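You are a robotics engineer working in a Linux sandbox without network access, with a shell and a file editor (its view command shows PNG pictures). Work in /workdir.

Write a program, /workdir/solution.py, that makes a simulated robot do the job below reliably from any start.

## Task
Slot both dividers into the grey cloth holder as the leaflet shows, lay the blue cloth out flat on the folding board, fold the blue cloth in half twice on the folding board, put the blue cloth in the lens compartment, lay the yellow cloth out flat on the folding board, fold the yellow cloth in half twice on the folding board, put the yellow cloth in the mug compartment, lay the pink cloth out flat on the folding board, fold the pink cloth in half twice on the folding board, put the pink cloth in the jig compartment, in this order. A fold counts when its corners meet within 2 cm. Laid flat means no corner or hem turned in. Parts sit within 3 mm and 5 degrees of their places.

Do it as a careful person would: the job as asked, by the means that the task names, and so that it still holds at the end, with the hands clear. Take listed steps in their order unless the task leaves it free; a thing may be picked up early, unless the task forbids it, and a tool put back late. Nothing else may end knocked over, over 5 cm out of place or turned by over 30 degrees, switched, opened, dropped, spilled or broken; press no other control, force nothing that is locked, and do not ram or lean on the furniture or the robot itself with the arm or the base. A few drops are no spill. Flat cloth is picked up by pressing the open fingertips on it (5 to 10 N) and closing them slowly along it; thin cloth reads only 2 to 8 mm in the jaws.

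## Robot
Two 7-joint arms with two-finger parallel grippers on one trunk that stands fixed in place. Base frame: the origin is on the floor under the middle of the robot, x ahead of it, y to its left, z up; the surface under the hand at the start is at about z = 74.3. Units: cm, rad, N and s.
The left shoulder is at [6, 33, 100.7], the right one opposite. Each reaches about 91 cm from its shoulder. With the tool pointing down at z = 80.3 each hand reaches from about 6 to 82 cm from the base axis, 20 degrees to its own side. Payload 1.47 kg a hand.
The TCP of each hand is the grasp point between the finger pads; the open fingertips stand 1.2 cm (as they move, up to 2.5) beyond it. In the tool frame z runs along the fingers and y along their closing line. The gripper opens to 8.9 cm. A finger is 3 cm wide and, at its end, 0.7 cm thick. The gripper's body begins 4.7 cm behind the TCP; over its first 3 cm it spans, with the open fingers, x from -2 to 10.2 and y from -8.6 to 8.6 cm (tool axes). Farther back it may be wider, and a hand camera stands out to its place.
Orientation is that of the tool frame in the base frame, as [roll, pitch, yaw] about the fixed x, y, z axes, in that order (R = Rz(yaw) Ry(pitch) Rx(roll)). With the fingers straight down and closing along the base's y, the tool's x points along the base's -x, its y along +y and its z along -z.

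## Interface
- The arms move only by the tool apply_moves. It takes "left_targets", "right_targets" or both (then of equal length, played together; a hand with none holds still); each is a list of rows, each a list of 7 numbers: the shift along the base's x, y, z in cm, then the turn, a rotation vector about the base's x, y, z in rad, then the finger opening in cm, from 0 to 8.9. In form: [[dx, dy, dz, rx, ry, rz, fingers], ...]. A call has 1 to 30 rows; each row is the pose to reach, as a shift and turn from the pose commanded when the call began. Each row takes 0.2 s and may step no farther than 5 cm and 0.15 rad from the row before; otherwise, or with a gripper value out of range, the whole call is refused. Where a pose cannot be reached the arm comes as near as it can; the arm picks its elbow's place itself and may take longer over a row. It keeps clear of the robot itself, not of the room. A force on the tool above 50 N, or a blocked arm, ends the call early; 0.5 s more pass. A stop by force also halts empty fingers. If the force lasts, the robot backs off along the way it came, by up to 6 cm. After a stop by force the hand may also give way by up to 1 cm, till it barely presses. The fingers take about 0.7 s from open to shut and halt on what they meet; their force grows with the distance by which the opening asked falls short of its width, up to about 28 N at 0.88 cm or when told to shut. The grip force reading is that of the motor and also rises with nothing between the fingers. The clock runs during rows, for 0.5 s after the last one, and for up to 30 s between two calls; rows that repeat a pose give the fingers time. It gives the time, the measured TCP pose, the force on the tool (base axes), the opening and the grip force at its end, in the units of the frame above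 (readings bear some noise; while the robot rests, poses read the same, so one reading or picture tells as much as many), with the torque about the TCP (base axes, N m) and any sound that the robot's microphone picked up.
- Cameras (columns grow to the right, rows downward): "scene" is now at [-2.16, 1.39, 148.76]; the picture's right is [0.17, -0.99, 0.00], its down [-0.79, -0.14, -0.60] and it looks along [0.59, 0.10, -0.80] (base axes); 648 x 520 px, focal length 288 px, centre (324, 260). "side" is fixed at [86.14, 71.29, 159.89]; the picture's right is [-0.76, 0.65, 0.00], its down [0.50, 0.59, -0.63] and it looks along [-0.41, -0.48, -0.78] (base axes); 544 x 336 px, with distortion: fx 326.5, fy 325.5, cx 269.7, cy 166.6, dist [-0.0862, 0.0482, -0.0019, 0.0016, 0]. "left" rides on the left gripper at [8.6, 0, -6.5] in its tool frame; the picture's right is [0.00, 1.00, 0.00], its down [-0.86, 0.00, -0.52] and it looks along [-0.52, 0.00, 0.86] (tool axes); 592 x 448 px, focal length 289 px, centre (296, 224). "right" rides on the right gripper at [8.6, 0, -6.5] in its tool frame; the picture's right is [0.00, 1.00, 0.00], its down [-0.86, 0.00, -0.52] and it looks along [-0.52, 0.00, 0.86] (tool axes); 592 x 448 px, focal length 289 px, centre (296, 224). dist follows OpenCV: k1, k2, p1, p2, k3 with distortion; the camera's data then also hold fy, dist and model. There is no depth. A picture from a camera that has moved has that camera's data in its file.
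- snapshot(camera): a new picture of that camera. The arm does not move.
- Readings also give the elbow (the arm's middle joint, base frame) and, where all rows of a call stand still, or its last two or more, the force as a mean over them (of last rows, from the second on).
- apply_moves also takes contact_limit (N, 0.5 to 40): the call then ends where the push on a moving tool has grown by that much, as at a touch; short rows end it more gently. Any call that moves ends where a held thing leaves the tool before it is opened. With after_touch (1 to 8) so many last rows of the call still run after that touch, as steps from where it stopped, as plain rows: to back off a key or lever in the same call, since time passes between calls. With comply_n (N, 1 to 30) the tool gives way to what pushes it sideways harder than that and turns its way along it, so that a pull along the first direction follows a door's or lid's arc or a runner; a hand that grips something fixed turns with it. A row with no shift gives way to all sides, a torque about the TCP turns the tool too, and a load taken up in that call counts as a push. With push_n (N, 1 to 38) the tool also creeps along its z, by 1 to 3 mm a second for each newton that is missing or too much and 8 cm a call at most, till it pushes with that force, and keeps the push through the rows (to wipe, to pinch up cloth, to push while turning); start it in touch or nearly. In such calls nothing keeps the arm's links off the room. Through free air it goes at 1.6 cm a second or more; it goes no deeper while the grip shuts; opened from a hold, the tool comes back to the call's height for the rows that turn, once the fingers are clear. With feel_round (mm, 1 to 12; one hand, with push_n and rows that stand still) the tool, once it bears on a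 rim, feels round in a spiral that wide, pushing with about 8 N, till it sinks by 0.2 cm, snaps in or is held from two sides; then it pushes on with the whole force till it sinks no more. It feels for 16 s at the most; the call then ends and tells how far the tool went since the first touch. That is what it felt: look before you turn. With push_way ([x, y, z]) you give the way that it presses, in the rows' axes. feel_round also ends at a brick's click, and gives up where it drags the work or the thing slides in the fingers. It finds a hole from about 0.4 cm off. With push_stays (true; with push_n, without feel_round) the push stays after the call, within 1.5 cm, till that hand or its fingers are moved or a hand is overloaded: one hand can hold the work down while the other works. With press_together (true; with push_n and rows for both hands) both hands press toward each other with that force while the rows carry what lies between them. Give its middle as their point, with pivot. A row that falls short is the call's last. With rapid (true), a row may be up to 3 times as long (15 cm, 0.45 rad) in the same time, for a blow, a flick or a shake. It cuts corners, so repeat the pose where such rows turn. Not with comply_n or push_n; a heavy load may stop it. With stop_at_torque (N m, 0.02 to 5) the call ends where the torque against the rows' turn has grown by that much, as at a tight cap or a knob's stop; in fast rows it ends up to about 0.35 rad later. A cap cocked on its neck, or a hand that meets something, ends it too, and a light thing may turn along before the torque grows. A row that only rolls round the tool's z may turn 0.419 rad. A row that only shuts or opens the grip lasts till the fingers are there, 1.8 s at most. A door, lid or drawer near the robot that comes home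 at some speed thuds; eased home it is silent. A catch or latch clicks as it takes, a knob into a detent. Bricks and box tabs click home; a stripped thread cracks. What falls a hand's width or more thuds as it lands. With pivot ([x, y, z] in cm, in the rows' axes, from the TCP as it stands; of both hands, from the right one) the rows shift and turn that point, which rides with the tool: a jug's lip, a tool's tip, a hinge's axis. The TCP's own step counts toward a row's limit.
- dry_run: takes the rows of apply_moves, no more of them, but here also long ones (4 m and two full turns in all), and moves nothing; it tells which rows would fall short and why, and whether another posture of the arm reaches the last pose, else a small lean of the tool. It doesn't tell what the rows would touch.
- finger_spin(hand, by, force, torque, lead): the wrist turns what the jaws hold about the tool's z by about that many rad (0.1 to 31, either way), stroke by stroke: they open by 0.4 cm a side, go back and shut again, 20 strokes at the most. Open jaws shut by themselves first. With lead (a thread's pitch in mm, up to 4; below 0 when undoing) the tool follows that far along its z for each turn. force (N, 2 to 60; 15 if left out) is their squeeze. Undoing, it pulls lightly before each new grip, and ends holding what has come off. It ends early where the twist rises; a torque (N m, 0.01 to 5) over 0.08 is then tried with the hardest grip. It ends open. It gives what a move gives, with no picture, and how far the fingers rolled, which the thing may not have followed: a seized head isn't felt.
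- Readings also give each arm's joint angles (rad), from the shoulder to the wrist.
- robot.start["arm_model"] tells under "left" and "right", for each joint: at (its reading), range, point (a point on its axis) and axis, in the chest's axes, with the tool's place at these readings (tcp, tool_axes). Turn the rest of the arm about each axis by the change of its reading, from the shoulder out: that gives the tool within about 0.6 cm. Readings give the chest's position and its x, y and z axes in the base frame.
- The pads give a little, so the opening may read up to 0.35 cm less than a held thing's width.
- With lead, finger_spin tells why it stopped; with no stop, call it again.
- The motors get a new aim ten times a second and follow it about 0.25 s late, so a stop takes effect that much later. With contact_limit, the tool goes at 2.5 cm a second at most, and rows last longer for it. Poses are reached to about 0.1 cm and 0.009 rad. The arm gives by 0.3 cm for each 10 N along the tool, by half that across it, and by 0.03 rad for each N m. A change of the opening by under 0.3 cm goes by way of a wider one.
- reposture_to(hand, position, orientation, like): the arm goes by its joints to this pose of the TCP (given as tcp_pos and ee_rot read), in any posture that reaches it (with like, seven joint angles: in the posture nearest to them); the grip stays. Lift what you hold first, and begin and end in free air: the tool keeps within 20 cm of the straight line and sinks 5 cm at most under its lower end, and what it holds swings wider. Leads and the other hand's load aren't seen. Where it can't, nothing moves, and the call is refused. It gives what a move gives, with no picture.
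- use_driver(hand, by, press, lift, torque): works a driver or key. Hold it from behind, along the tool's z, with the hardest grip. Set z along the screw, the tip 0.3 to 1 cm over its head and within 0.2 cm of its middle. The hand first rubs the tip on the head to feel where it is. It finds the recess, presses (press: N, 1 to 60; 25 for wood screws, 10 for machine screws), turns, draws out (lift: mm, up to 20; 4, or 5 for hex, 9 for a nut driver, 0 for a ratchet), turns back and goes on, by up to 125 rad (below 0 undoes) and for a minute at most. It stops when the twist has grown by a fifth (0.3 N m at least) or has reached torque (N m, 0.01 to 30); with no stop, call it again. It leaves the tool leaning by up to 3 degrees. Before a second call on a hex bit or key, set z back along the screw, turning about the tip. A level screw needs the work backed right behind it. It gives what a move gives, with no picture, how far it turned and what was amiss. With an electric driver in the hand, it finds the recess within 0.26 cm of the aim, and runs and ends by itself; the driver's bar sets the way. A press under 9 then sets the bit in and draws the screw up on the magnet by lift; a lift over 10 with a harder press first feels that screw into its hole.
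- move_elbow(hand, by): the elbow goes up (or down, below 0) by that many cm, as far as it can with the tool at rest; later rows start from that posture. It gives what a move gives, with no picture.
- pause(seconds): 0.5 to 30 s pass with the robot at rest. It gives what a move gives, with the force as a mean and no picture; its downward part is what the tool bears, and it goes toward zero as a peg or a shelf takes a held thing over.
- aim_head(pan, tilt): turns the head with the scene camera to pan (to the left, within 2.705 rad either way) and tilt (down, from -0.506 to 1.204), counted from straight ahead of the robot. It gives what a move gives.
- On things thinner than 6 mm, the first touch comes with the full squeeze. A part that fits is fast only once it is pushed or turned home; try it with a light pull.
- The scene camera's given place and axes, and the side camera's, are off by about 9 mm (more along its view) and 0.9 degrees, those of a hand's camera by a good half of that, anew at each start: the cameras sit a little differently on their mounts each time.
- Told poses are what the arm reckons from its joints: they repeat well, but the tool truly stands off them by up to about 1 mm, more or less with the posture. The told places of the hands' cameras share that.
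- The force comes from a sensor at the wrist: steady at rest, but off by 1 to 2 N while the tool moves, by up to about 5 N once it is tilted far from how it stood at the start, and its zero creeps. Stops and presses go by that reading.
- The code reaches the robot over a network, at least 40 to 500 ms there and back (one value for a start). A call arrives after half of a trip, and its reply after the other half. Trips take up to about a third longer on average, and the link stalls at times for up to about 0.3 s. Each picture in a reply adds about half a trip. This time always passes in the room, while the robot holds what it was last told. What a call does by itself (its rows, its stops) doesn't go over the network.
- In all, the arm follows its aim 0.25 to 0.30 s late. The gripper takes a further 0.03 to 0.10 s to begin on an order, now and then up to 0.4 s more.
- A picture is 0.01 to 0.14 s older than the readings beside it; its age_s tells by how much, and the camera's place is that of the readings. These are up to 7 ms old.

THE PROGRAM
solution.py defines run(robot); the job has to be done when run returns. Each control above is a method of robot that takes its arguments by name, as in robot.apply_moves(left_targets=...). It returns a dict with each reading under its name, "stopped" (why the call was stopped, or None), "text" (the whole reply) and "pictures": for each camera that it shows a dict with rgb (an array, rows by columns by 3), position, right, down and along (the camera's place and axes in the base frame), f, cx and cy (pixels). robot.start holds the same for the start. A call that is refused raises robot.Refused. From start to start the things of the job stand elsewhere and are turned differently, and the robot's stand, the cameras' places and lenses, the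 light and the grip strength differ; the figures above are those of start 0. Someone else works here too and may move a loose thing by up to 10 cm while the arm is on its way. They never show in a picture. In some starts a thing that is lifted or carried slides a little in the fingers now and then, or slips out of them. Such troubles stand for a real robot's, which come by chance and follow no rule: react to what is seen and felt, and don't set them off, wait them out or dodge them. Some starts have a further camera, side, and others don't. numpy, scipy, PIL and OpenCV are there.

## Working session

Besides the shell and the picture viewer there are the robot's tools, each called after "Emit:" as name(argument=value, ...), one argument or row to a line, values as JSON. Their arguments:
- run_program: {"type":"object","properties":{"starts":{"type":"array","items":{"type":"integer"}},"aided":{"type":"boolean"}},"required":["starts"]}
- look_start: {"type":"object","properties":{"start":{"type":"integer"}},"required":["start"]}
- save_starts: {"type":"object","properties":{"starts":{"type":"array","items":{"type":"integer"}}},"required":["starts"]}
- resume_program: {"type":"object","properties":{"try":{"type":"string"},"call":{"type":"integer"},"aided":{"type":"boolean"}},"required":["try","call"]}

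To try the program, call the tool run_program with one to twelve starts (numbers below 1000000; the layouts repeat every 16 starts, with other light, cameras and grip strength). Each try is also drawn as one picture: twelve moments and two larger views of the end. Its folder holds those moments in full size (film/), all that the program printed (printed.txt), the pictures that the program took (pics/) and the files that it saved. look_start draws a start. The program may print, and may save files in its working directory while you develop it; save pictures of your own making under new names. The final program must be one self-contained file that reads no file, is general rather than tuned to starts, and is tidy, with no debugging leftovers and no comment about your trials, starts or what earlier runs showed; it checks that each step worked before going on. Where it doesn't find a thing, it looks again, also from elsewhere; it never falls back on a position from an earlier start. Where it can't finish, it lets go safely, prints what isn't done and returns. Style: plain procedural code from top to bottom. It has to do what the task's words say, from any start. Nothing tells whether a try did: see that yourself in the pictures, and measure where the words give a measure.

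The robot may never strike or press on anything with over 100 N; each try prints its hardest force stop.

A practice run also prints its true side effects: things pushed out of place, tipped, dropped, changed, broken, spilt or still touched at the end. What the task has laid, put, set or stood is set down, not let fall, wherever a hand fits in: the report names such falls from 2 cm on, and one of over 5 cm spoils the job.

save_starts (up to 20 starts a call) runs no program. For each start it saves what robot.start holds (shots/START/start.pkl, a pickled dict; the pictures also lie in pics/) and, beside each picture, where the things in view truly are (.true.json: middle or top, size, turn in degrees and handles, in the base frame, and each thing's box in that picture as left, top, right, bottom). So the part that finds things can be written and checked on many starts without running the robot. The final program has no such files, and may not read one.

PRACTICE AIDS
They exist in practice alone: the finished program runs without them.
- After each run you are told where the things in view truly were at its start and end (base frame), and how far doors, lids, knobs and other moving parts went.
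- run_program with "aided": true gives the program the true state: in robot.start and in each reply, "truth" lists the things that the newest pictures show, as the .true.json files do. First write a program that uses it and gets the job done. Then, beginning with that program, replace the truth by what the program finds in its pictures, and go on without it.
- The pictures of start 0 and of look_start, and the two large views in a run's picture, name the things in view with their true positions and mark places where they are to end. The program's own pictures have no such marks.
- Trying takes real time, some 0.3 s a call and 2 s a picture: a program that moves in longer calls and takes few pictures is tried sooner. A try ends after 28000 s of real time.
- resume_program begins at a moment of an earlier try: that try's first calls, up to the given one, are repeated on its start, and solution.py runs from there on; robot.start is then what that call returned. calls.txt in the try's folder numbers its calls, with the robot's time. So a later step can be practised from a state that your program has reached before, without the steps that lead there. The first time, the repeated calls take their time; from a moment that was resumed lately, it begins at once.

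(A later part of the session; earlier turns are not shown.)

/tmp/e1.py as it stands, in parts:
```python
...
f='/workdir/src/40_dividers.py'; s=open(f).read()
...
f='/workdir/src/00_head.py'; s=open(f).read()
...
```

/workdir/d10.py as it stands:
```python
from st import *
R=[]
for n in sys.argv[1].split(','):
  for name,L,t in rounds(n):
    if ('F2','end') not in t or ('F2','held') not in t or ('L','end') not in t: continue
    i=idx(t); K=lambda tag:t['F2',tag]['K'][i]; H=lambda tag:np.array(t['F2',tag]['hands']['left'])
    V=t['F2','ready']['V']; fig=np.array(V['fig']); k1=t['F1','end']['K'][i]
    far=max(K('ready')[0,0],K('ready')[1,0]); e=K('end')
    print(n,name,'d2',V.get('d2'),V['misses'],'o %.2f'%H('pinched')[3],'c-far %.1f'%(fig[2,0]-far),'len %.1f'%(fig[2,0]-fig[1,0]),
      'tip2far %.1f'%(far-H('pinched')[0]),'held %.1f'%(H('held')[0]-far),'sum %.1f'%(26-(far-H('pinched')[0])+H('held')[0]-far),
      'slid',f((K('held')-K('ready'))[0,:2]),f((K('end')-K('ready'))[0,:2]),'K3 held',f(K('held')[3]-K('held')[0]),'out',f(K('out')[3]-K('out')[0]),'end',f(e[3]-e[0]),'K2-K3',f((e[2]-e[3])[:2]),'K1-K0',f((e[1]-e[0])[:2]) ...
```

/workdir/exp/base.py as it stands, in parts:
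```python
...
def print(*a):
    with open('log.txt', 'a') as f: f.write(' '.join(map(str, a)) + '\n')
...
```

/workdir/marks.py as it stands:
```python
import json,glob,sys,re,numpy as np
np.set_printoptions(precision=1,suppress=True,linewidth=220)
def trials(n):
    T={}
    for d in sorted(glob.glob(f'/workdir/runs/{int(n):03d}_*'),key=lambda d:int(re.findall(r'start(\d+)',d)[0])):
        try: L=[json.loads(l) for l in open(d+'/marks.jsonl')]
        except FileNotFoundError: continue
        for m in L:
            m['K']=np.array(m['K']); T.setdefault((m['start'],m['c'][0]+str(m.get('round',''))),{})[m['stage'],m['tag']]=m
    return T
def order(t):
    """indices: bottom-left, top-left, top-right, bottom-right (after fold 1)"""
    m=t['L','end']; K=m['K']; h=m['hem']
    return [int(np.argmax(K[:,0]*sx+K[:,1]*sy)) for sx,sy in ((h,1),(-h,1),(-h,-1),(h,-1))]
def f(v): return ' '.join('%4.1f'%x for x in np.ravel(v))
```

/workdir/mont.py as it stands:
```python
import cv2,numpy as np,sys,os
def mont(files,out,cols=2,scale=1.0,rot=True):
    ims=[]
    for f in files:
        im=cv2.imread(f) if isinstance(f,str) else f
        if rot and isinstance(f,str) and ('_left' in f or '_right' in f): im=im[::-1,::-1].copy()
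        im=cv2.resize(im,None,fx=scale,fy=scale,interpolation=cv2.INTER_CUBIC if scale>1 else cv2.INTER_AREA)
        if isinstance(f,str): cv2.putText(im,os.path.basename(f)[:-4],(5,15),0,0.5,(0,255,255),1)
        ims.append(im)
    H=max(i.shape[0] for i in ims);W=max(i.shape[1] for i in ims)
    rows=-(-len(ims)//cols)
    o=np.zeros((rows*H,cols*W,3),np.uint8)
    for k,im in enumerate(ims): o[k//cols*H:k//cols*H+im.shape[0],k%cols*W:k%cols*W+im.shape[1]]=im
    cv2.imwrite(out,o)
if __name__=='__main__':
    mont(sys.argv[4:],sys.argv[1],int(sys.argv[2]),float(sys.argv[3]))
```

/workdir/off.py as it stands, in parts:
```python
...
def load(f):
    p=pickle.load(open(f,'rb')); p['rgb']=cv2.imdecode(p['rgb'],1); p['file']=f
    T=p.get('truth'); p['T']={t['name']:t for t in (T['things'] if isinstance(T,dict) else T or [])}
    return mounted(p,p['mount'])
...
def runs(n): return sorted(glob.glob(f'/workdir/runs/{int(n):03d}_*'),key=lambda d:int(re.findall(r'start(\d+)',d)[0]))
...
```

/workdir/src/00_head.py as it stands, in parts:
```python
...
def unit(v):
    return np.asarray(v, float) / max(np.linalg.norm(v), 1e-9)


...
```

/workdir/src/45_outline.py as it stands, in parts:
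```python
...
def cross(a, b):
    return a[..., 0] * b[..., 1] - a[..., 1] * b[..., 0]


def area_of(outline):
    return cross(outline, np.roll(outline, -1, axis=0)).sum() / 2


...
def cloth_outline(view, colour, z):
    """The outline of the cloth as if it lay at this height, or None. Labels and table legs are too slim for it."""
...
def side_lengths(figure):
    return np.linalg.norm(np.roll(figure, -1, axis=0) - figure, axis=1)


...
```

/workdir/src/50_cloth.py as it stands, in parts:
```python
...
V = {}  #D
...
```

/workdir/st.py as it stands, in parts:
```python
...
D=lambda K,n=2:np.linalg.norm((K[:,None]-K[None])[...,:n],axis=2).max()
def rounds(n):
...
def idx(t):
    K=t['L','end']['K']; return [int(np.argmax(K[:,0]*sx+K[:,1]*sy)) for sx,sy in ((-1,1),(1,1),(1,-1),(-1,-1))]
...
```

View /workdir/view/a.png

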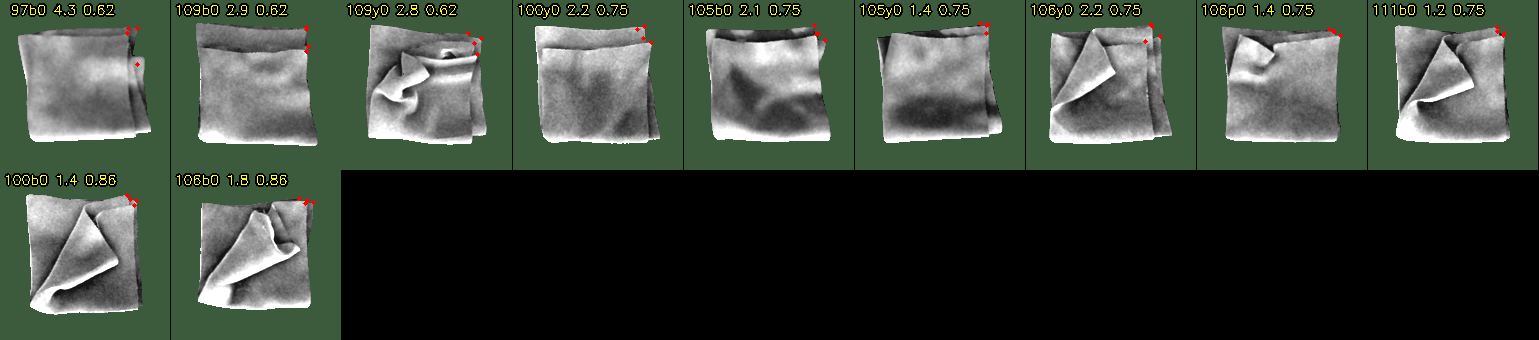

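```bash
cd /workdir && python3 d10.py 45 2>&1 | cut -c1-12,95-220; python3 st.py 45 x share2 roll2 | grep F2 | cut -c1-6,30-200
```

```text
Traceback (m
  File "/wor
    print(n,far),'len %.1f'%(fig[2,0]-fig[1,0]),
            
KeyError: 'm
 97b0 -3.8 | 0.5  0.1 z0.2 F2 -0.8  1.3 z1.0 D 4.3 S 5.2 (5.2) @576 0.62 -0.55
100b0 .2  0.1 | 0.1  0.5 z0.3 F2 -0.8 -0.3 z0.9 D 1.4 S 1.4 (1.5) @527 0.86 -0.55
100y0 3 |-0.2  0.7 z0.5 F2 -1.6 -1.5 z0.7 D 2.2 @882 0.75 -0.55
105b0 8 | 1.2  1.2 z0.3 F2 -0.4  0.4 z1.2 D 2.1 S 2.4 (2.6) @583 0.75 -0.4
105y0 .97 F1  0.7 -0.3 | 0.5  0.2 z0.5 F2 -1.3 -0.6 z1.0 D 1.4 @1107 0.75 -0.55
106b0   0.5  0.5 | 0.2  0.8 z0.5 F2 -0.5 -0.6 z1.6 D 1.8 S 1.2 (1.6) @623 0.86 -0.55
106y0  -0.4 -0.8 | 0.3 -0.5 z0.8 F2 -2.1  0.7 z1.0 D 2.2 S 3.0 (3.1) @1069 0.75 -0.55
106p0 -0.2 |-0.2  0.4 z0.4 F2 -0.8 -1.1 z0.9 D 1.4 @1322 0.75 -0.4
109b0  F1 -0.1 -0.2 | 0.4  0.3 z0.5 F2 -2.9  0.4 z1.9 D 2.9 S 2.9 (3.2) @681 0.62 -0.55
109y0  F1  1.5 -0.5 | 0.3 -0.1 z0.2 F2 -2.7 -0.6 z1.9 D 2.8 S 3.6 (3.6) @1191 0.62 -0.55
111b0  0.3 |-0.1  0.6 z0.4 F2 -0.5 -0.6 z0.8 D 1.2 S 1.2 (1.3) @491 0.75 -0.4
```

```bash
cd /workdir && cat > d19.py <<'E'
from st import *
R=[]
for n in sys.argv[1].split(','):
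  for name,L,t in rounds(n):
    if ('F2','end') not in t or ('F2','held') not in t or ('L','end') not in t: continue
    i=idx(t); K=lambda tag:t['F2',tag]['K'][i]; H=lambda tag:np.array(t['F2',tag]['hands']['left'])
    r,p,e,h=K('ready'),K('pinched'),K('end'),K('held'); k1=t['F1','end']['K'][i]; V=t['F2','ready']['V']; fig=np.array(V['fig'])
    R.append((np.linalg.norm((e[2]-e[3])[:2]),'%s %s L%2d m%d F1 %s | a %.1f b %.1f ready K3 %s K2-3 %s | pin K3 %s K2 %s | end K2-3 %s K3-0 %s D %.1f'%(n,name,int(name[:3])%16,V['misses'],f((k1[2]-k1[3])[:2]),-19-fig[0,0],-19-fig[1,0],f([-19-r[3,0],r[3,2]]),f(r[2]-r[3]),f((p[3]-H('pinched')[:3])[::2]),f((p[2]-H('pinched')[:3])[::2]),f((e[2]-e[3])[:2]),f((e[3]-e[0])[:2]),D(e))))
for _,s in sorted(R): print(s)
E
python3 d19.py 48,50,51
```

```text
48 142y0 L14 m0 F1  0.4  1.3 | a 1.2 b 2.1 ready K3  2.1 -0.7 K2-3  1.2 -0.4  0.4 | pin K3 -1.8  1.8 K2 -1.0  1.7 | end K2-3  0.0  0.0 K3-0  0.7  0.3 D 0.8
51 178b0 L 2 m0 F1  0.1  1.3 | a 1.1 b 2.6 ready K3  2.1 -1.5 K2-3  0.9 -0.2  1.2 | pin K3 -3.0  0.9 K2 -1.9  0.8 | end K2-3 -0.2  0.0 K3-0 -0.2  0.1 D 0.8
51 183b0 L 7 m1 F1 -0.1  1.4 | a 1.7 b 2.4 ready K3  1.9 -1.8 K2-3  0.8  0.0  1.5 | pin K3 -3.4  0.5 K2 -1.3  1.6 | end K2-3  0.0  0.3 K3-0  0.6  0.0 D 1.0
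48 136y0 L 8 m0 F1 -0.1  1.0 | a 2.1 b 2.3 ready K3  2.2 -1.4 K2-3  0.7  0.1  0.9 | pin K3 -2.9  0.9 K2 -2.0  0.5 | end K2-3  0.1  0.3 K3-0  0.3 -0.3 D 0.4
51 179b1 L 3 m2 F1  0.0  0.9 | a 3.4 b 1.4 ready K3  1.3 -1.1 K2-3 -0.1  0.0  1.2 | pin K3 -2.2  1.3 K2 -0.9  2.4 | end K2-3  0.4  0.0 K3-0 -0.6  0.6 D 0.8
48 132p1 L 4 m0 F1  0.3  0.1 | a 2.2 b 1.2 ready K3  1.4 -0.7 K2-3  0.1 -0.3  0.5 | pin K3 -2.2  0.7 K2 -2.0  0.8 | end K2-3  0.3 -0.3 K3-0 -0.9 -1.1 D 1.5
51 177y0 L 1 m0 F1  0.4  0.8 | a 2.6 b 1.7 ready K3  1.6 -0.5 K2-3  0.9 -0.4  0.2 | pin K3 -1.9  1.1 K2 -1.5  0.5 | end K2-3 -0.3 -0.3 K3-0 -0.4  0.2 D 0.7
48 136p0 L 8 m0 F1 -0.1  0.7 | a 1.9 b 1.9 ready K3  1.7 -0.9 K2-3  0.6  0.2  0.7 | pin K3 -2.2  1.2 K2 -1.8  1.2 | end K2-3  0.3  0.3 K3-0  0.6  0.2 D 1.1
48 135b0 L 7 m0 F1  0.7  1.4 | a 1.6 b 2.7 ready K3  2.1 -2.1 K2-3  0.7 -0.7  1.8 | pin K3 -2.5  1.6 K2 -1.1  1.8 | end K2-3 -0.2 -0.4 K3-0  1.1  0.5 D 1.2
50 164b1 L 4 m0 F1  0.2  0.8 | a 1.9 b 2.1 ready K3  1.7 -1.5 K2-3  0.6 -0.4  0.7 | pin K3 -1.2  0.1 K2 -1.2  3.2 | end K2-3  0.4 -0.2 K3-0  1.7  0.9 D 2.2
51 189b0 L13 m0 F1  0.4  1.9 | a 1.6 b 2.5 ready K3  1.9 -1.9 K2-3  1.3 -0.4  1.8 | pin K3 -2.8  0.3 K2 -0.8 -0.8 | end K2-3 -0.5  0.1 K3-0 -0.5  0.7 D 2.5
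48 135p0 L 7 m0 F1 -0.3  0.7 | a 1.4 b 1.9 ready K3  1.9 -1.4 K2-3  0.4  0.3  1.0 | pin K3 -3.0  1.1 K2 -2.0  1.5 | end K2-3  0.2  0.5 K3-0  1.1 -0.2 D 1.3
50 161b0 L 1 m0 F1  0.0  0.6 | a 1.5 b 2.1 ready K3  1.9 -1.2 K2-3  0.4  0.0  0.9 | pin K3 -3.0  0.7 K2 -2.2  1.5 | end K2-3  0.4  0.4 K3-0  0.9  0.2 D 1.4
48 142p1 L14 m0 F1  0.4  0.4 | a 2.6 b 1.1 ready K3  1.2 -0.6 K2-3  0.5 -0.4  0.3 | pin K3 -1.9  1.1 K2 -1.7  1.0 | end K2-3  0.5 -0.3 K3-0 -0.2 -0.8 D 1.3
50 174b0 L14 m0 F1 -0.2  1.5 | a 1.1 b 2.2 ready K3  2.3 -1.2 K2-3  1.2  0.1  1.1 | pin K3 -3.4  0.7 K2 -2.2  1.0 | end K2-3  0.3  0.5 K3-0  1.0 -0.2 D 1.3
48 136b0 L 8 m2 F1  0.2  0.7 | a 1.9 b 2.3 ready K3  2.1 -1.4 K2-3  0.4 -0.2  0.9 | pin K3 -3.7  0.5 K2 -2.7  2.2 | end K2-3  0.5  0.3 K3-0 -0.4 -0.1 D 0.8
48 137p0 L 9 m0 F1 -0.3  0.3 | a 1.4 b 1.9 ready K3  1.8 -1.2 K2-3  0.0  0.3  0.7 | pin K3 -2.6  1.1 K2 -2.1  1.9 | end K2-3  0.5  0.4 K3-0  0.2 -0.4 D 0.8
51 190p1 L14 m0 F1  0.2  0.5 | a 2.5 b 1.2 ready K3  1.3 -0.7 K2-3  0.4 -0.3  0.6 | pin K3 -2.0  1.1 K2 -1.6  1.1 | end K2-3  0.3 -0.6 K3-0 -0.3 -0.4 D 1.0
50 175b0 L15 m0 F1 -0.4  0.5 | a 1.5 b 2.0 ready K3  2.1 -1.0 K2-3  0.4  0.4  0.4 | pin K3 -2.7  1.1 K2 -2.2  1.7 | end K2-3  0.3  0.6 K3-0  0.5 -0.1 D 1.1
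50 160b2 L 0 m1 F1  0.2  0.4 | a 2.7 b 1.3 ready K3  1.1 -0.9 K2-3  0.2 -0.3  0.6 | pin K3 -2.9 -0.0 K2 -2.2  1.7 | end K2-3  0.6 -0.3 K3-0 -0.2  0.6 D 0.8
51 180b0 L 4 m0 F1  0.5  1.0 | a 2.2 b 1.4 ready K3  1.5 -1.1 K2-3  0.5 -0.6  0.8 | pin K3 -2.7  0.1 K2 -2.1  0.4 | end K2-3  0.1 -0.7 K3-0 -0.8 -0.2 D 1.1
48 130p0 L 2 m0 F1  0.2  0.5 | a 2.0 b 2.5 ready K3  1.7 -2.0 K2-3 -0.1 -0.2  0.9 | pin K3 -1.9 -0.3 K2 -2.8  1.8 | end K2-3  0.6 -0.4 K3-0  0.0  0.0 D 0.7
51 182b0 L 6 m0 F1  0.0  1.9 | a 1.3 b 2.5 ready K3  1.9 -1.7 K2-3  1.2  0.0  1.8 | pin K3 -3.3  0.5 K2 -1.1 -0.1 | end K2-3 -0.7  0.3 K3-0  0.1 -0.1 D 2.1
51 190b0 L14 m1 F1 -0.3  1.0 | a 1.9 b 2.0 ready K3  1.8 -1.3 K2-3  0.6  0.5  1.0 | pin K3 -3.0  0.7 K2 -1.0  2.1 | end K2-3  0.3  0.7 K3-0  0.5  0.1 D 1.1
50 173b2 L13 m0 F1 -0.1  0.7 | a 2.1 b 1.5 ready K3  1.6 -0.9 K2-3  0.5  0.5  0.5 | pin K3 -2.4 -1.9 K2 -2.2 -1.8 | end K2-3  0.6  0.5 K3-0  1.3 -0.8 D 2.3
48 128p0 L 0 m0 F1  0.9  1.3 | a 2.1 b 2.1 ready K3  1.7 -1.5 K2-3  0.9 -0.8  1.4 | pin K3 -2.9  0.1 K2 -1.8  1.0 | end K2-3  0.0 -0.8 K3-0 -0.2  0.3 D 1.2
48 132y0 L 4 m0 F1 -0.6  0.6 | a 1.6 b 1.7 ready K3  1.9 -1.2 K2-3  0.6  0.5  0.6 | pin K3 -2.6  1.3 K2 -2.2  1.5 | end K2-3  0.4  0.7 K3-0  0.7 -0.2 D 1.2
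48 132b0 L 4 m0 F1  1.0  1.0 | a 1.9 b 2.3 ready K3  1.8 -2.1 K2-3  0.3 -1.0  1.5 | pin K3 -3.2  1.0 K2 -2.4  1.6 | end K2-3  0.2 -0.8 K3-0 -0.4  0.3 D 1.3
50 175b2 L15 m0 F1  0.1  1.0 | a 2.6 b 1.5 ready K3  1.6 -0.3 K2-3  1.1  0.0  0.1 | pin K3 -2.1 -0.5 K2 -1.8  1.1 | end K2-3  0.8  0.3 K3-0 -0.1  0.2 D 1.1
48 131p0 L 3 m1 F1 -0.2  0.5 | a 1.6 b 1.8 ready K3  1.7 -1.5 K2-3 -0.1  0.1  1.1 | pin K3 -3.3  0.8 K2 -2.4  2.2 | end K2-3  0.8  0.5 K3-0 -0.2 -0.9 D 0.9
48 137y0 L 9 m0 F1  0.4  0.8 | a 1.6 b 2.4 ready K3  1.8 -1.9 K2-3  0.0 -0.3  1.3 | pin K3 -3.4  0.4 K2 -2.5  1.9 | end K2-3  0.8  0.5 K3-0 -0.3  0.2 D 0.9
51 186b0 L10 m2 F1  0.8  1.3 | a 2.6 b 2.4 ready K3  1.4 -1.9 K2-3 -0.4 -0.5  0.8 | pin K3 -2.9  0.6 K2 -2.3  1.7 | end K2-3  0.9 -0.4 K3-0 -1.5  0.3 D 1.5
51 177b0 L 1 m0 F1  1.0  1.1 | a 1.9 b 2.2 ready K3  1.8 -1.6 K2-3  0.8 -1.0  1.2 | pin K3 -3.0  0.0 K2 -2.0  1.7 | end K2-3  0.8 -0.6 K3-0 -0.7  0.2 D 1.0
51 178y0 L 2 m0 F1  0.3  1.5 | a 2.4 b 1.5 ready K3  1.3 -0.4 K2-3  1.5 -0.3  0.3 | pin K3 -2.0 -0.2 K2 -0.0 -0.9 | end K2-3  0.8  0.7 K3-0 -1.2 -0.5 D 1.7
50 169b0 L 9 m0 F1 -0.1  0.4 | a 2.2 b 1.6 ready K3  1.7 -1.2 K2-3  0.1  0.1  1.1 | pin K3 -2.6  0.6 K2 -2.2  2.0 | end K2-3  1.0  0.4 K3-0  0.0 -0.2 D 1.4
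50 164b2 L 4 m0 F1  0.7  1.3 | a 2.1 b 1.8 ready K3  1.6 -1.3 K2-3  1.0 -0.6  1.1 | pin K3 -3.1 -0.5 K2 -0.6 -0.9 | end K2-3  1.1 -0.2 K3-0  1.2  0.3 D 2.3
50 165b0 L 5 m0 F1  1.1  1.0 | a 2.2 b 1.9 ready K3  1.6 -1.0 K2-3  0.9 -1.0  0.8 | pin K3 -2.6  0.4 K2 -1.9  1.2 | end K2-3  0.9 -0.7 K3-0  0.1  1.4 D 1.4
48 133b0 L 5 m1 F1  0.8  0.2 | a 2.5 b 2.6 ready K3  1.6 -2.5 K2-3 -0.2 -0.6  0.1 | pin K3 -3.4  0.1 K2 -2.6  1.8 | end K2-3  1.1 -0.4 K3-0 -1.6 -0.2 D 1.6
51 190y1 L14 m1 F1  1.0  0.7 | a 1.6 b 2.8 ready K3  1.5 -2.2 K2-3 -0.5 -1.2  1.1 | pin K3 -2.9  1.5 K2 -2.0  2.5 | end K2-3  0.9 -0.9 K3-0 -0.9  0.9 D 1.3
50 166b0 L 6 m0 F1  0.2  0.7 | a 1.7 b 2.4 ready K3  1.7 -1.8 K2-3  0.1 -0.2  1.3 | pin K3 -3.5  0.3 K2 -1.1  0.6 | end K2-3  1.3  0.7 K3-0  0.2 -0.5 D 1.8
51 183y1 L 7 m0 F1  1.8  0.6 | a 1.9 b 2.2 ready K3  1.9  0.2 K2-3  1.3 -1.8 -0.6 | pin K3 -1.2  1.5 K2 -1.2  2.7 | end K2-3  1.6 -0.4 K3-0 -0.9  0.5 D 1.6
50 162b0 L 2 m0 F1  0.6  0.5 | a 2.1 b 1.5 ready K3  1.0 -1.4 K2-3 -0.2 -0.7  1.3 | pin K3 -2.3 -1.0 K2 -1.9  1.5 | end K2-3  1.7  0.0 K3-0 -0.6  0.2 D 1.7
48 137b0 L 9 m0 F1  0.5  0.1 | a 2.0 b 1.9 ready K3  1.6 -1.6 K2-3 -0.2 -0.6  0.8 | pin K3 -2.8  0.9 K2 -2.8  2.5 | end K2-3  1.7 -0.1 K3-0 -0.6  0.0 D 1.7
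50 167b1 L 7 m0 F1  0.1 -0.6 | a 1.6 b 2.2 ready K3  1.2 -0.9 K2-3 -0.5 -0.1 -0.1 | pin K3 -2.5  0.2 K2 -3.0  1.6 | end K2-3  1.7  0.2 K3-0 -0.9 -0.1 D 1.7
50 170b0 L10 m0 F1 -0.3 -0.3 | a 2.0 b 1.8 ready K3  1.5 -0.3 K2-3 -0.3  0.2  0.0 | pin K3 -2.0  1.0 K2 -2.7  1.9 | end K2-3  1.8  0.3 K3-0 -0.1  0.1 D 2.8
50 167b2 L 7 m0 F1 -0.6 -0.9 | a 1.9 b 1.9 ready K3  0.9 -0.5 K2-3 -0.7  0.5 -0.1 | pin K3 -2.1 -0.4 K2 -2.2  2.3 | end K2-3  2.1  0.7 K3-0 -1.4  0.3 D 2.2
48 130b0 L 2 m0 F1 -0.7 -0.8 | a 1.8 b 1.8 ready K3  1.0  0.0 K2-3 -0.7  0.7 -0.4 | pin K3 -1.7 -0.5 K2 -2.1  1.2 | end K2-3  2.1  0.8 K3-0 -1.5  0.7 D 2.2
50 169b2 L 9 m0 F1  0.8  0.5 | a 1.8 b 1.3 ready K3  1.6 -0.5 K2-3  0.3 -0.7  0.5 | pin K3 -2.1 -0.4 K2 -1.9  0.0 | end K2-3  2.2 -1.3 K3-0 -0.5  0.6 D 2.6
51 181b0 L 5 m0 F1  0.3  0.8 | a 2.5 b 1.3 ready K3  1.2  0.3 K2-3  0.8 -0.2 -0.3 | pin K3 -1.9  0.5 K2 -0.2  2.6 | end K2-3  2.4  1.1 K3-0 -0.9  0.4 D 2.6
51 177p0 L 1 m0 F1 -0.2  1.6 | a 1.3 b 2.4 ready K3  2.2 -1.4 K2-3  1.4  0.1  1.2 | pin K3 -3.4  0.7 K2 -1.1 -0.6 | end K2-3 -2.2  1.5 K3-0  0.3  0.2 D 2.8
48 131b0 L 3 m1 F1 -1.3 -1.2 | a 1.7 b 1.8 ready K3  1.3 -0.6 K2-3 -1.1  1.3 -0.9 | pin K3 -2.4  0.8 K2 -1.4  3.5 | end K2-3  2.3  1.6 K3-0 -0.8  0.1 D 3.4
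51 183y0 L 7 m0 F1 -1.0  0.6 | a 1.7 b 2.0 ready K3  1.9 -0.5 K2-3  0.7  0.7  0.6 | pin K3 -2.6  0.9 K2 -0.6  1.1 | end K2-3  1.6  2.6 K3-0 -1.0 -0.7 D 3.1
48 130y0 L 2 m0 F1 -0.8 -1.2 | a 2.5 b 1.6 ready K3  0.8  1.1 K2-3 -1.0  0.8 -1.5 | pin K3 -2.1  1.2 K2 -2.2 -0.3 | end K2-3  3.1  0.6 K3-0  0.2  1.3 D 5.3
51 191b0 L15 m0 F1 -0.1  0.8 | a 1.8 b 2.4 ready K3  2.1 -1.2 K2-3  0.6  0.0  0.7 | pin K3 -2.7  0.7 K2 -1.6 -0.2 | end K2-3 -4.4  1.2 K3-0  0.7 -0.2 D 4.6
```

```bash
cd /workdir && cp -r src src_051 && cat ed.py && grep -n "def lower_hem" -A22 src_049/60_fold.py && grep -n "def park" -A22 src/30_survey.py && cat exp/nodiv.py exp/dbg.py | head -70
```

```text
import re,glob
def sub(name, new):
    for path in glob.glob('/workdir/src/*.py'):
        s=open(path).read()
        m=re.search(r'^def '+name+r'\(.*?(?=^def |^# -----|\Z)', s, re.S|re.M)
        if m:
            open(path,'w').write(s[:m.start()]+(new.strip('\n')+'\n\n\n' if new.strip() else '')+s[m.end():]); return
    raise KeyError(name)
def rep(old, new):
    hits=[p for p in glob.glob('/workdir/src/*.py') for _ in range(open(p).read().count(old))]
    assert len(hits)==1,(old,hits)
    s=open(hits[0]).read(); open(hits[0],'w').write(s.replace(old,new))
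18:def lower_hem(job, colour):
19-    """The middle and yaw of the hem that lies ahead of the hands, or None if it is curled or askew."""
20-    forward = job["board"][3]
21-    left, right = (corner_in_view(job, h, colour, board_point(job, 7, SIDE[h] * CLOTH / 2), forward + SIDE[h] * np.pi / 4)
22-                   for h in HANDS)
23-    V.update(seen_left=rnd(left - job["board"][:2]), seen_right=rnd(right - job["board"][:2])); mark(job, colour, "servo" if job["pose"]["left"][2] > 79 else "servo2")  #D
24-    slack, yaw = max(CLOTH - np.linalg.norm(left - right), 0), wrapped(bearing(left - right) - np.pi / 2, forward)
25-    x, y = on_board(job, (left + right) / 2)
26-    y -= 0.7 * np.clip(y, -slack / 2, slack / 2)        # a wave in the hem is on the side that falls short
27-    return (board_point(job, x, y), yaw) if slack < 2.6 and abs(yaw - forward) < 0.14 else None
28-
29-
30-def press_crease(job, outline):
31-    """Press the strip's fold flat, from its middle to its ends."""
32-    a, b = edge_towards(quadrangle(outline), job["board"][3] + np.pi)[:2]
33-    hand, yaw = nearer_hand(job, job["board"]), bearing(b - a) + np.pi / 2
34-    for y in (4.7, -4.7, -8.2, 8.2):
35-        place = (a + b) / 2 + y * unit(b - a) + 0.8 * heading(yaw)
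36-        move(job, {hand: reaching(job, hand, pose(place, job["board"][2] + 3, yaw, opening=7))})
37-        touch_down(job, hand, job["table"] - 1, force=5, step=0.45)
38-        rise(job, [hand], job["board"][2] + 3, step=1.5)
39-    clear_cloth(job, [hand])
40-
107:def parked(job, hand):
108-    """A pose that leaves the board to the other hand and in view of the head."""
109-    place = from_frame(job["board"], [-3, 36 * SIDE[hand], 30])
110-    return pose(place, place[2], azimuth(job, hand, place), opening=WIDE)
111-
112-
113:def park(job, hands=HANDS):
114-    ways = {h: parked(job, h) for h in hands}
115-    ways = {h: q for h, q in ways.items() if np.linalg.norm((q - job["pose"][h])[:3]) > 2}
116-    if ways:
117-        move(job, ways)
118-    for hand in hands:
119-        untwist(job, hand)
120-
121-
122-def head_search(job, finder):
123-    """What the finder makes of the head's picture, turning the head if need be, or None."""
124-    found = finder(look(job, "scene"))
125-    if found is None:
126-        first = job["reply"]["head pan, tilt"]
127-        for pan in (0.45, -0.45, 0.9, -0.9):
128-            job["robot"].aim_head(pan=first[0] + pan, tilt=first[1])
129-            found = finder(look(job, "scene"))
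130-            if found is not None:
131-                break
132-        job["robot"].aim_head(pan=first[0], tilt=first[1])
133-    return found
134-
135-
def slot_divider(job, colour): pass
import time, pickle, builtins
def log(*a):
    with open("log.txt", "a") as f: f.write(" ".join(map(str, a)) + "\n")
def rnd(a, n=2): return np.round(np.asarray(a, float), n).tolist()
DBG = {"n": 0, "truth": None, "calls": 0}
_send = send
def send(job, rows, **options):
    import inspect
    t = time.time()
    r = _send(job, rows, **options)
    DBG["truth"] = r.get("truth") or DBG["truth"]; DBG["calls"] += 1
    who = ">".join([f.function for f in inspect.stack(0)[1:5] if f.function not in ("move", "g", "<module>", "_run_code", "_run_module_as_main")][:2][::-1])
    s = f"  #{DBG['calls']} [{who}] t={r['time']}"
    for h in rows:
        s += f" | {h[0]} {rnd(job['pose'][h][:6])} F={r[h+'_wrist_force']} o={r[h+'_opening']} g={r[h+'_grasp_force']}"
        if DBG.get("joints"): s += f" T={r[h+'_ft_torque']} j={rnd(r[h+'_joint angles'])}"
    extra = [l[:170] for l in r["text"].split("\n") if not l.startswith(("time", "stops so far", "left_", "right_", "chest", "head pan", "left joints", "right joints"))]
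    extra = ["TOUCH" if "changed by as much as was asked" in e else "!! " + e for e in extra]
    log(s, *extra)
    if DBG.get('show'): show(DBG['show'])
    return r
_photo = photo
def photo(job, camera):
    r = job["robot"].snapshot(camera=camera); DBG["calls"] += 1
    p = dict(r["pictures"][camera], camera=camera)
    DBG["truth"] = r.get("truth") or DBG["truth"]
    DBG["n"] += 1
    p["id"] = DBG["n"]
    d = dict(p, truth=r.get("truth"), mount={h: m.copy() for h, m in job["mount"].items()}, pose={h: q.copy() for h, q in job["pose"].items()}, tag=DBG.get("tag"),
             known={k: job[k] for k in ("board", "holder", "shoulder", "tint") if k in job})
    d["rgb"] = cv2.imencode(".png", p["rgb"])[1]
    pickle.dump(d, open(f"p{DBG['n']:03d}.pkl", "wb"))
    log(f"  #{DBG['calls']} photo p{DBG['n']:03d} {camera} {DBG.get('tag')}")
    return p
def truth(name):
    T = DBG["truth"]
    for t in (T["things"] if isinstance(T, dict) else T or []):
        if t["name"] == name: return t
def show(name):
    t = truth(name)
    log("   TRUTH", name, None if t is None else {k: t[k] for k in t if k not in ("name", "box", "size")})
def short(r):
    if isinstance(r, np.ndarray): return rnd(r) if r.size < 20 else r.shape
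    if isinstance(r, (float, np.floating)): return round(float(r), 2)
    if isinstance(r, np.bool_): return bool(r)
    if isinstance(r, (tuple, list)): return [short(x) for x in r[:6]]
    if isinstance(r, dict): return "view" if "rgb" in r else "job" if "robot" in r else {k: short(x) for k, x in r.items()}
    return r
def traced(*names):
    for name in names:
        def wrap(f, name):
            def g(*a, **k):
                old = DBG.get("tag"); DBG["tag"] = name
                try: r = f(*a, **k)
                finally: DBG["tag"] = old
                log("@" + name, *[x for x in a if isinstance(x, str)], "->", str(short(r)).replace(",", "").replace("'", "")[:300]); return r
            return g
        globals()[name] = wrap(globals()[name], name)
def layout():
    return int(np.argmin(np.linalg.norm(np.array([[50.0, 13.5, 42.8, 45.5], [50.0, -1.5, 42.3, 26.6], [40.0, -21.5, 33.3, 11.3], [50.0, 13.5, 42.8, 45.9], [45.0, -6.5, 35.3, 20.9], [45.0, 3.5, 35.7, 30.3], [50.0, 3.5, 42.0, 37.3], [45.0, -1.5, 37.6, 30.0], [45.0, 3.5, 39.4, 35.0], [45.0, 3.5, 37.0, 34.0], [45.0, 3.5, 38.0, 36.1], [45.0, 3.5, 36.4, 34.9], [50.0, 13.5, 40.8, 45.5], [40.0, -31.5, 34.0, 3.1], [50.0, 8.5, 44.8, 41.0], [55.0, 3.5, 50.0, 34.2]]) - (truth("folding board")["top"][:2] + truth("blue cloth")["centre"][:2]), axis=1)))
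```

```bash
cd /workdir && cat > t14.py <<'E'
from off import *
import json
# flat test vs truth for nearly flat looks
def looks(ns,lo=0.0):
    for n in ns:
        for d in runs(n):
            for m in map(json.loads,open(d+'/marks.jsonl')):
                if m['stage']=='L' and re.match('pull$|turn|spread|end|smooth',m['tag']) and m['open']>lo:
                    p=load(f"{d}/p{m['pic']:03d}.pkl"); o=cloth_outline(p,m['c'],74.5)
                    if o is not None: yield '%d:%d%s%d %d'%(n,m['start'],m['c'][0],m['round'],m['pic']),m,p,o
def feats(outline):
    box = cv2.boxPoints(cv2.minAreaRect(outline.astype(np.float32)))
    diagonals = [unit(corner - box.mean(axis=0)) for corner in box]
    tips = np.array([outline[(outline @ way).argmax()] for way in diagonals])
    blunt = max(np.ptp(cross(outline[(tip - outline) @ way < 1], way)) for tip, way in zip(tips, diagonals))
    return area_of(outline)/676,blunt,side_lengths(tips).min(),tips
if __name__=='__main__':
  R=[]
  for name,m,p,o in looks([int(a) for a in sys.argv[1].split(',')],0.925):
    a,b,s,tips=feats(o); K=np.array(p['T'][m['c']+' cloth']['own_corners'])
    inn=max(np.linalg.norm(tips-k[:2],axis=1).min() for k in K)
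    if m['tag']!='end' or inn>0.8: R.append((m['open'],'%-14s %-7s open %.2f area %.3f blunt %.1f side %.1f in %.1f z %.1f top %.1f'%(name,m['tag'][:6],m['open'],a,b,s,inn,K[:,2].max()-74.3,m['top'])))
  for _,s in sorted(R): print(s)
E
python3 t14.py 51
```

```text
51:177p0 93    spread  open 0.93 area 0.888 blunt 3.0 side 20.5 in 4.4 z 0.4 top 1.8
51:182b1 71    spread  open 0.93 area 0.888 blunt 2.5 side 23.8 in 0.4 z 0.3 top 1.3
51:186b0 23    spread  open 0.93 area 0.880 blunt 2.2 side 21.3 in 0.5 z 0.4 top 2.1
51:190p0 86    spread  open 0.93 area 0.875 blunt 8.5 side 20.6 in 4.8 z 0.2 top 1.8
51:179y0 84    spread  open 0.94 area 0.902 blunt 2.6 side 24.1 in 0.3 z 0.1 top 1.7
51:180b0 23    spread  open 0.94 area 0.884 blunt 2.7 side 22.2 in 0.6 z 0.9 top 1.8
51:182b1 74    turn1.  open 0.94 area 0.901 blunt 2.5 side 24.1 in 0.4 z 0.4 top 1.2
51:182b1 75    spread  open 0.94 area 0.893 blunt 2.6 side 24.0 in 0.4 z 0.3 top 1.6
51:186y0 59    turn1.  open 0.94 area 0.892 blunt 2.5 side 23.8 in 0.4 z 0.3 top 1.5
51:186y0 60    spread  open 0.94 area 0.895 blunt 2.5 side 23.0 in 0.5 z 0.3 top 2.2
51:177p0 92    turn-1  open 0.95 area 0.899 blunt 2.7 side 20.7 in 4.5 z 0.4 top 1.9
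51:177y0 72    turn1.  open 0.95 area 0.908 blunt 3.2 side 22.4 in 1.2 z 0.1 top 2.3
51:182b1 78    spread  open 0.95 area 0.900 blunt 2.4 side 23.5 in 0.4 z 0.3 top 1.1
51:182b1 88    turn-1  open 0.95 area 0.907 blunt 2.4 side 24.2 in 0.4 z 0.3 top 1.1
51:186y2 92    turn3.  open 0.95 area 0.907 blunt 5.1 side 22.4 in 2.2 z 0.4 top 1.1
51:176b0 42    turn-1  open 0.96 area 0.918 blunt 3.6 side 22.7 in 1.0 z 0.1 top 1.5
51:178y0 76    spread  open 0.96 area 0.911 blunt 2.4 side 23.7 in 0.3 z 0.6 top 1.3
51:179y0 83    turn1.  open 0.96 area 0.910 blunt 2.6 side 24.3 in 0.5 z 0.1 top 1.4
51:180y0 85    spread  open 0.96 area 0.918 blunt 5.4 side 23.3 in 1.8 z 0.7 top 1.1
51:181b1 48    turn-1  open 0.96 area 0.921 blunt 5.2 side 22.4 in 2.3 z 0.9 top 1.5
51:181b1 49    spread  open 0.96 area 0.922 blunt 5.0 side 22.5 in 2.5 z 0.9 top 1.5
51:181b1 52    spread  open 0.96 area 0.922 blunt 5.0 side 22.6 in 2.4 z 0.9 top 1.5
51:182b1 81    turn1.  open 0.96 area 0.914 blunt 2.4 side 24.3 in 0.4 z 0.4 top 1.0
51:182b1 82    spread  open 0.96 area 0.912 blunt 2.3 side 23.7 in 0.4 z 0.4 top 1.1
51:182b1 85    spread  open 0.96 area 0.916 blunt 2.7 side 24.5 in 0.4 z 0.3 top 0.9
51:182b1 89    spread  open 0.96 area 0.910 blunt 2.4 side 24.5 in 0.4 z 0.3 top 1.1
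51:186y2 93    spread  open 0.96 area 0.908 blunt 5.3 side 22.5 in 2.6 z 0.4 top 1.1
51:189b1 58    spread  open 0.96 area 0.926 blunt 2.9 side 24.7 in 0.4 z 0.8 top 1.1
51:179b1 51    turn1.  open 0.97 area 0.922 blunt 3.4 side 24.5 in 0.6 z 1.2 top 1.3
51:181b1 55    turn-1  open 0.97 area 0.927 blunt 5.0 side 22.5 in 2.4 z 0.9 top 1.5
51:189b1 57    turn-1  open 0.97 area 0.930 blunt 3.7 side 23.7 in 1.0 z 1.1 top 1.1
51:176b0 43    spread  open 0.98 area 0.927 blunt 3.5 side 23.0 in 1.2 z 0.1 top 1.5
51:178y0 75    turn0.  open 0.98 area 0.926 blunt 2.3 side 24.5 in 0.5 z 0.7 top 1.1
51:179b1 52    spread  open 0.98 area 0.923 blunt 3.1 side 24.5 in 0.5 z 1.2 top 1.2
51:181b1 56    spread  open 0.98 area 0.931 blunt 4.8 side 22.5 in 2.4 z 0.9 top 1.5
51:181b1 62    turn1.  open 0.98 area 0.937 blunt 4.5 side 22.7 in 1.3 z 0.1 top 1.7
51:181b1 63    spread  open 0.98 area 0.935 blunt 4.4 side 23.1 in 1.9 z 0.1 top 1.7
51:181b1 66    spread  open 0.98 area 0.936 blunt 4.5 side 22.9 in 1.7 z 0.1 top 1.7
51:181b1 69    turn-1  open 0.98 area 0.936 blunt 4.5 side 22.9 in 1.7 z 0.1 top 1.7
51:181b1 76    turn1.  open 0.98 area 0.936 blunt 4.6 side 22.9 in 2.0 z 0.1 top 1.7
51:181b1 77    spread  open 0.98 area 0.933 blunt 4.3 side 23.1 in 2.0 z 0.1 top 1.7
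51:181b1 80    spread  open 0.98 area 0.943 blunt 4.3 side 24.3 in 0.4 z 0.1 top 1.6
51:181b1 59    spread  open 0.99 area 0.933 blunt 4.3 side 22.8 in 2.1 z 0.2 top 1.8
51:181b1 70    spread  open 0.99 area 0.941 blunt 4.1 side 24.1 in 0.5 z 0.1 top 1.5
51:181b1 73    spread  open 0.99 area 0.936 blunt 4.7 side 22.8 in 1.8 z 0.1 top 1.6
51:186y1 78    turn1.  open 0.99 area 0.931 blunt 2.4 side 23.8 in 0.5 z 0.3 top 1.0
```

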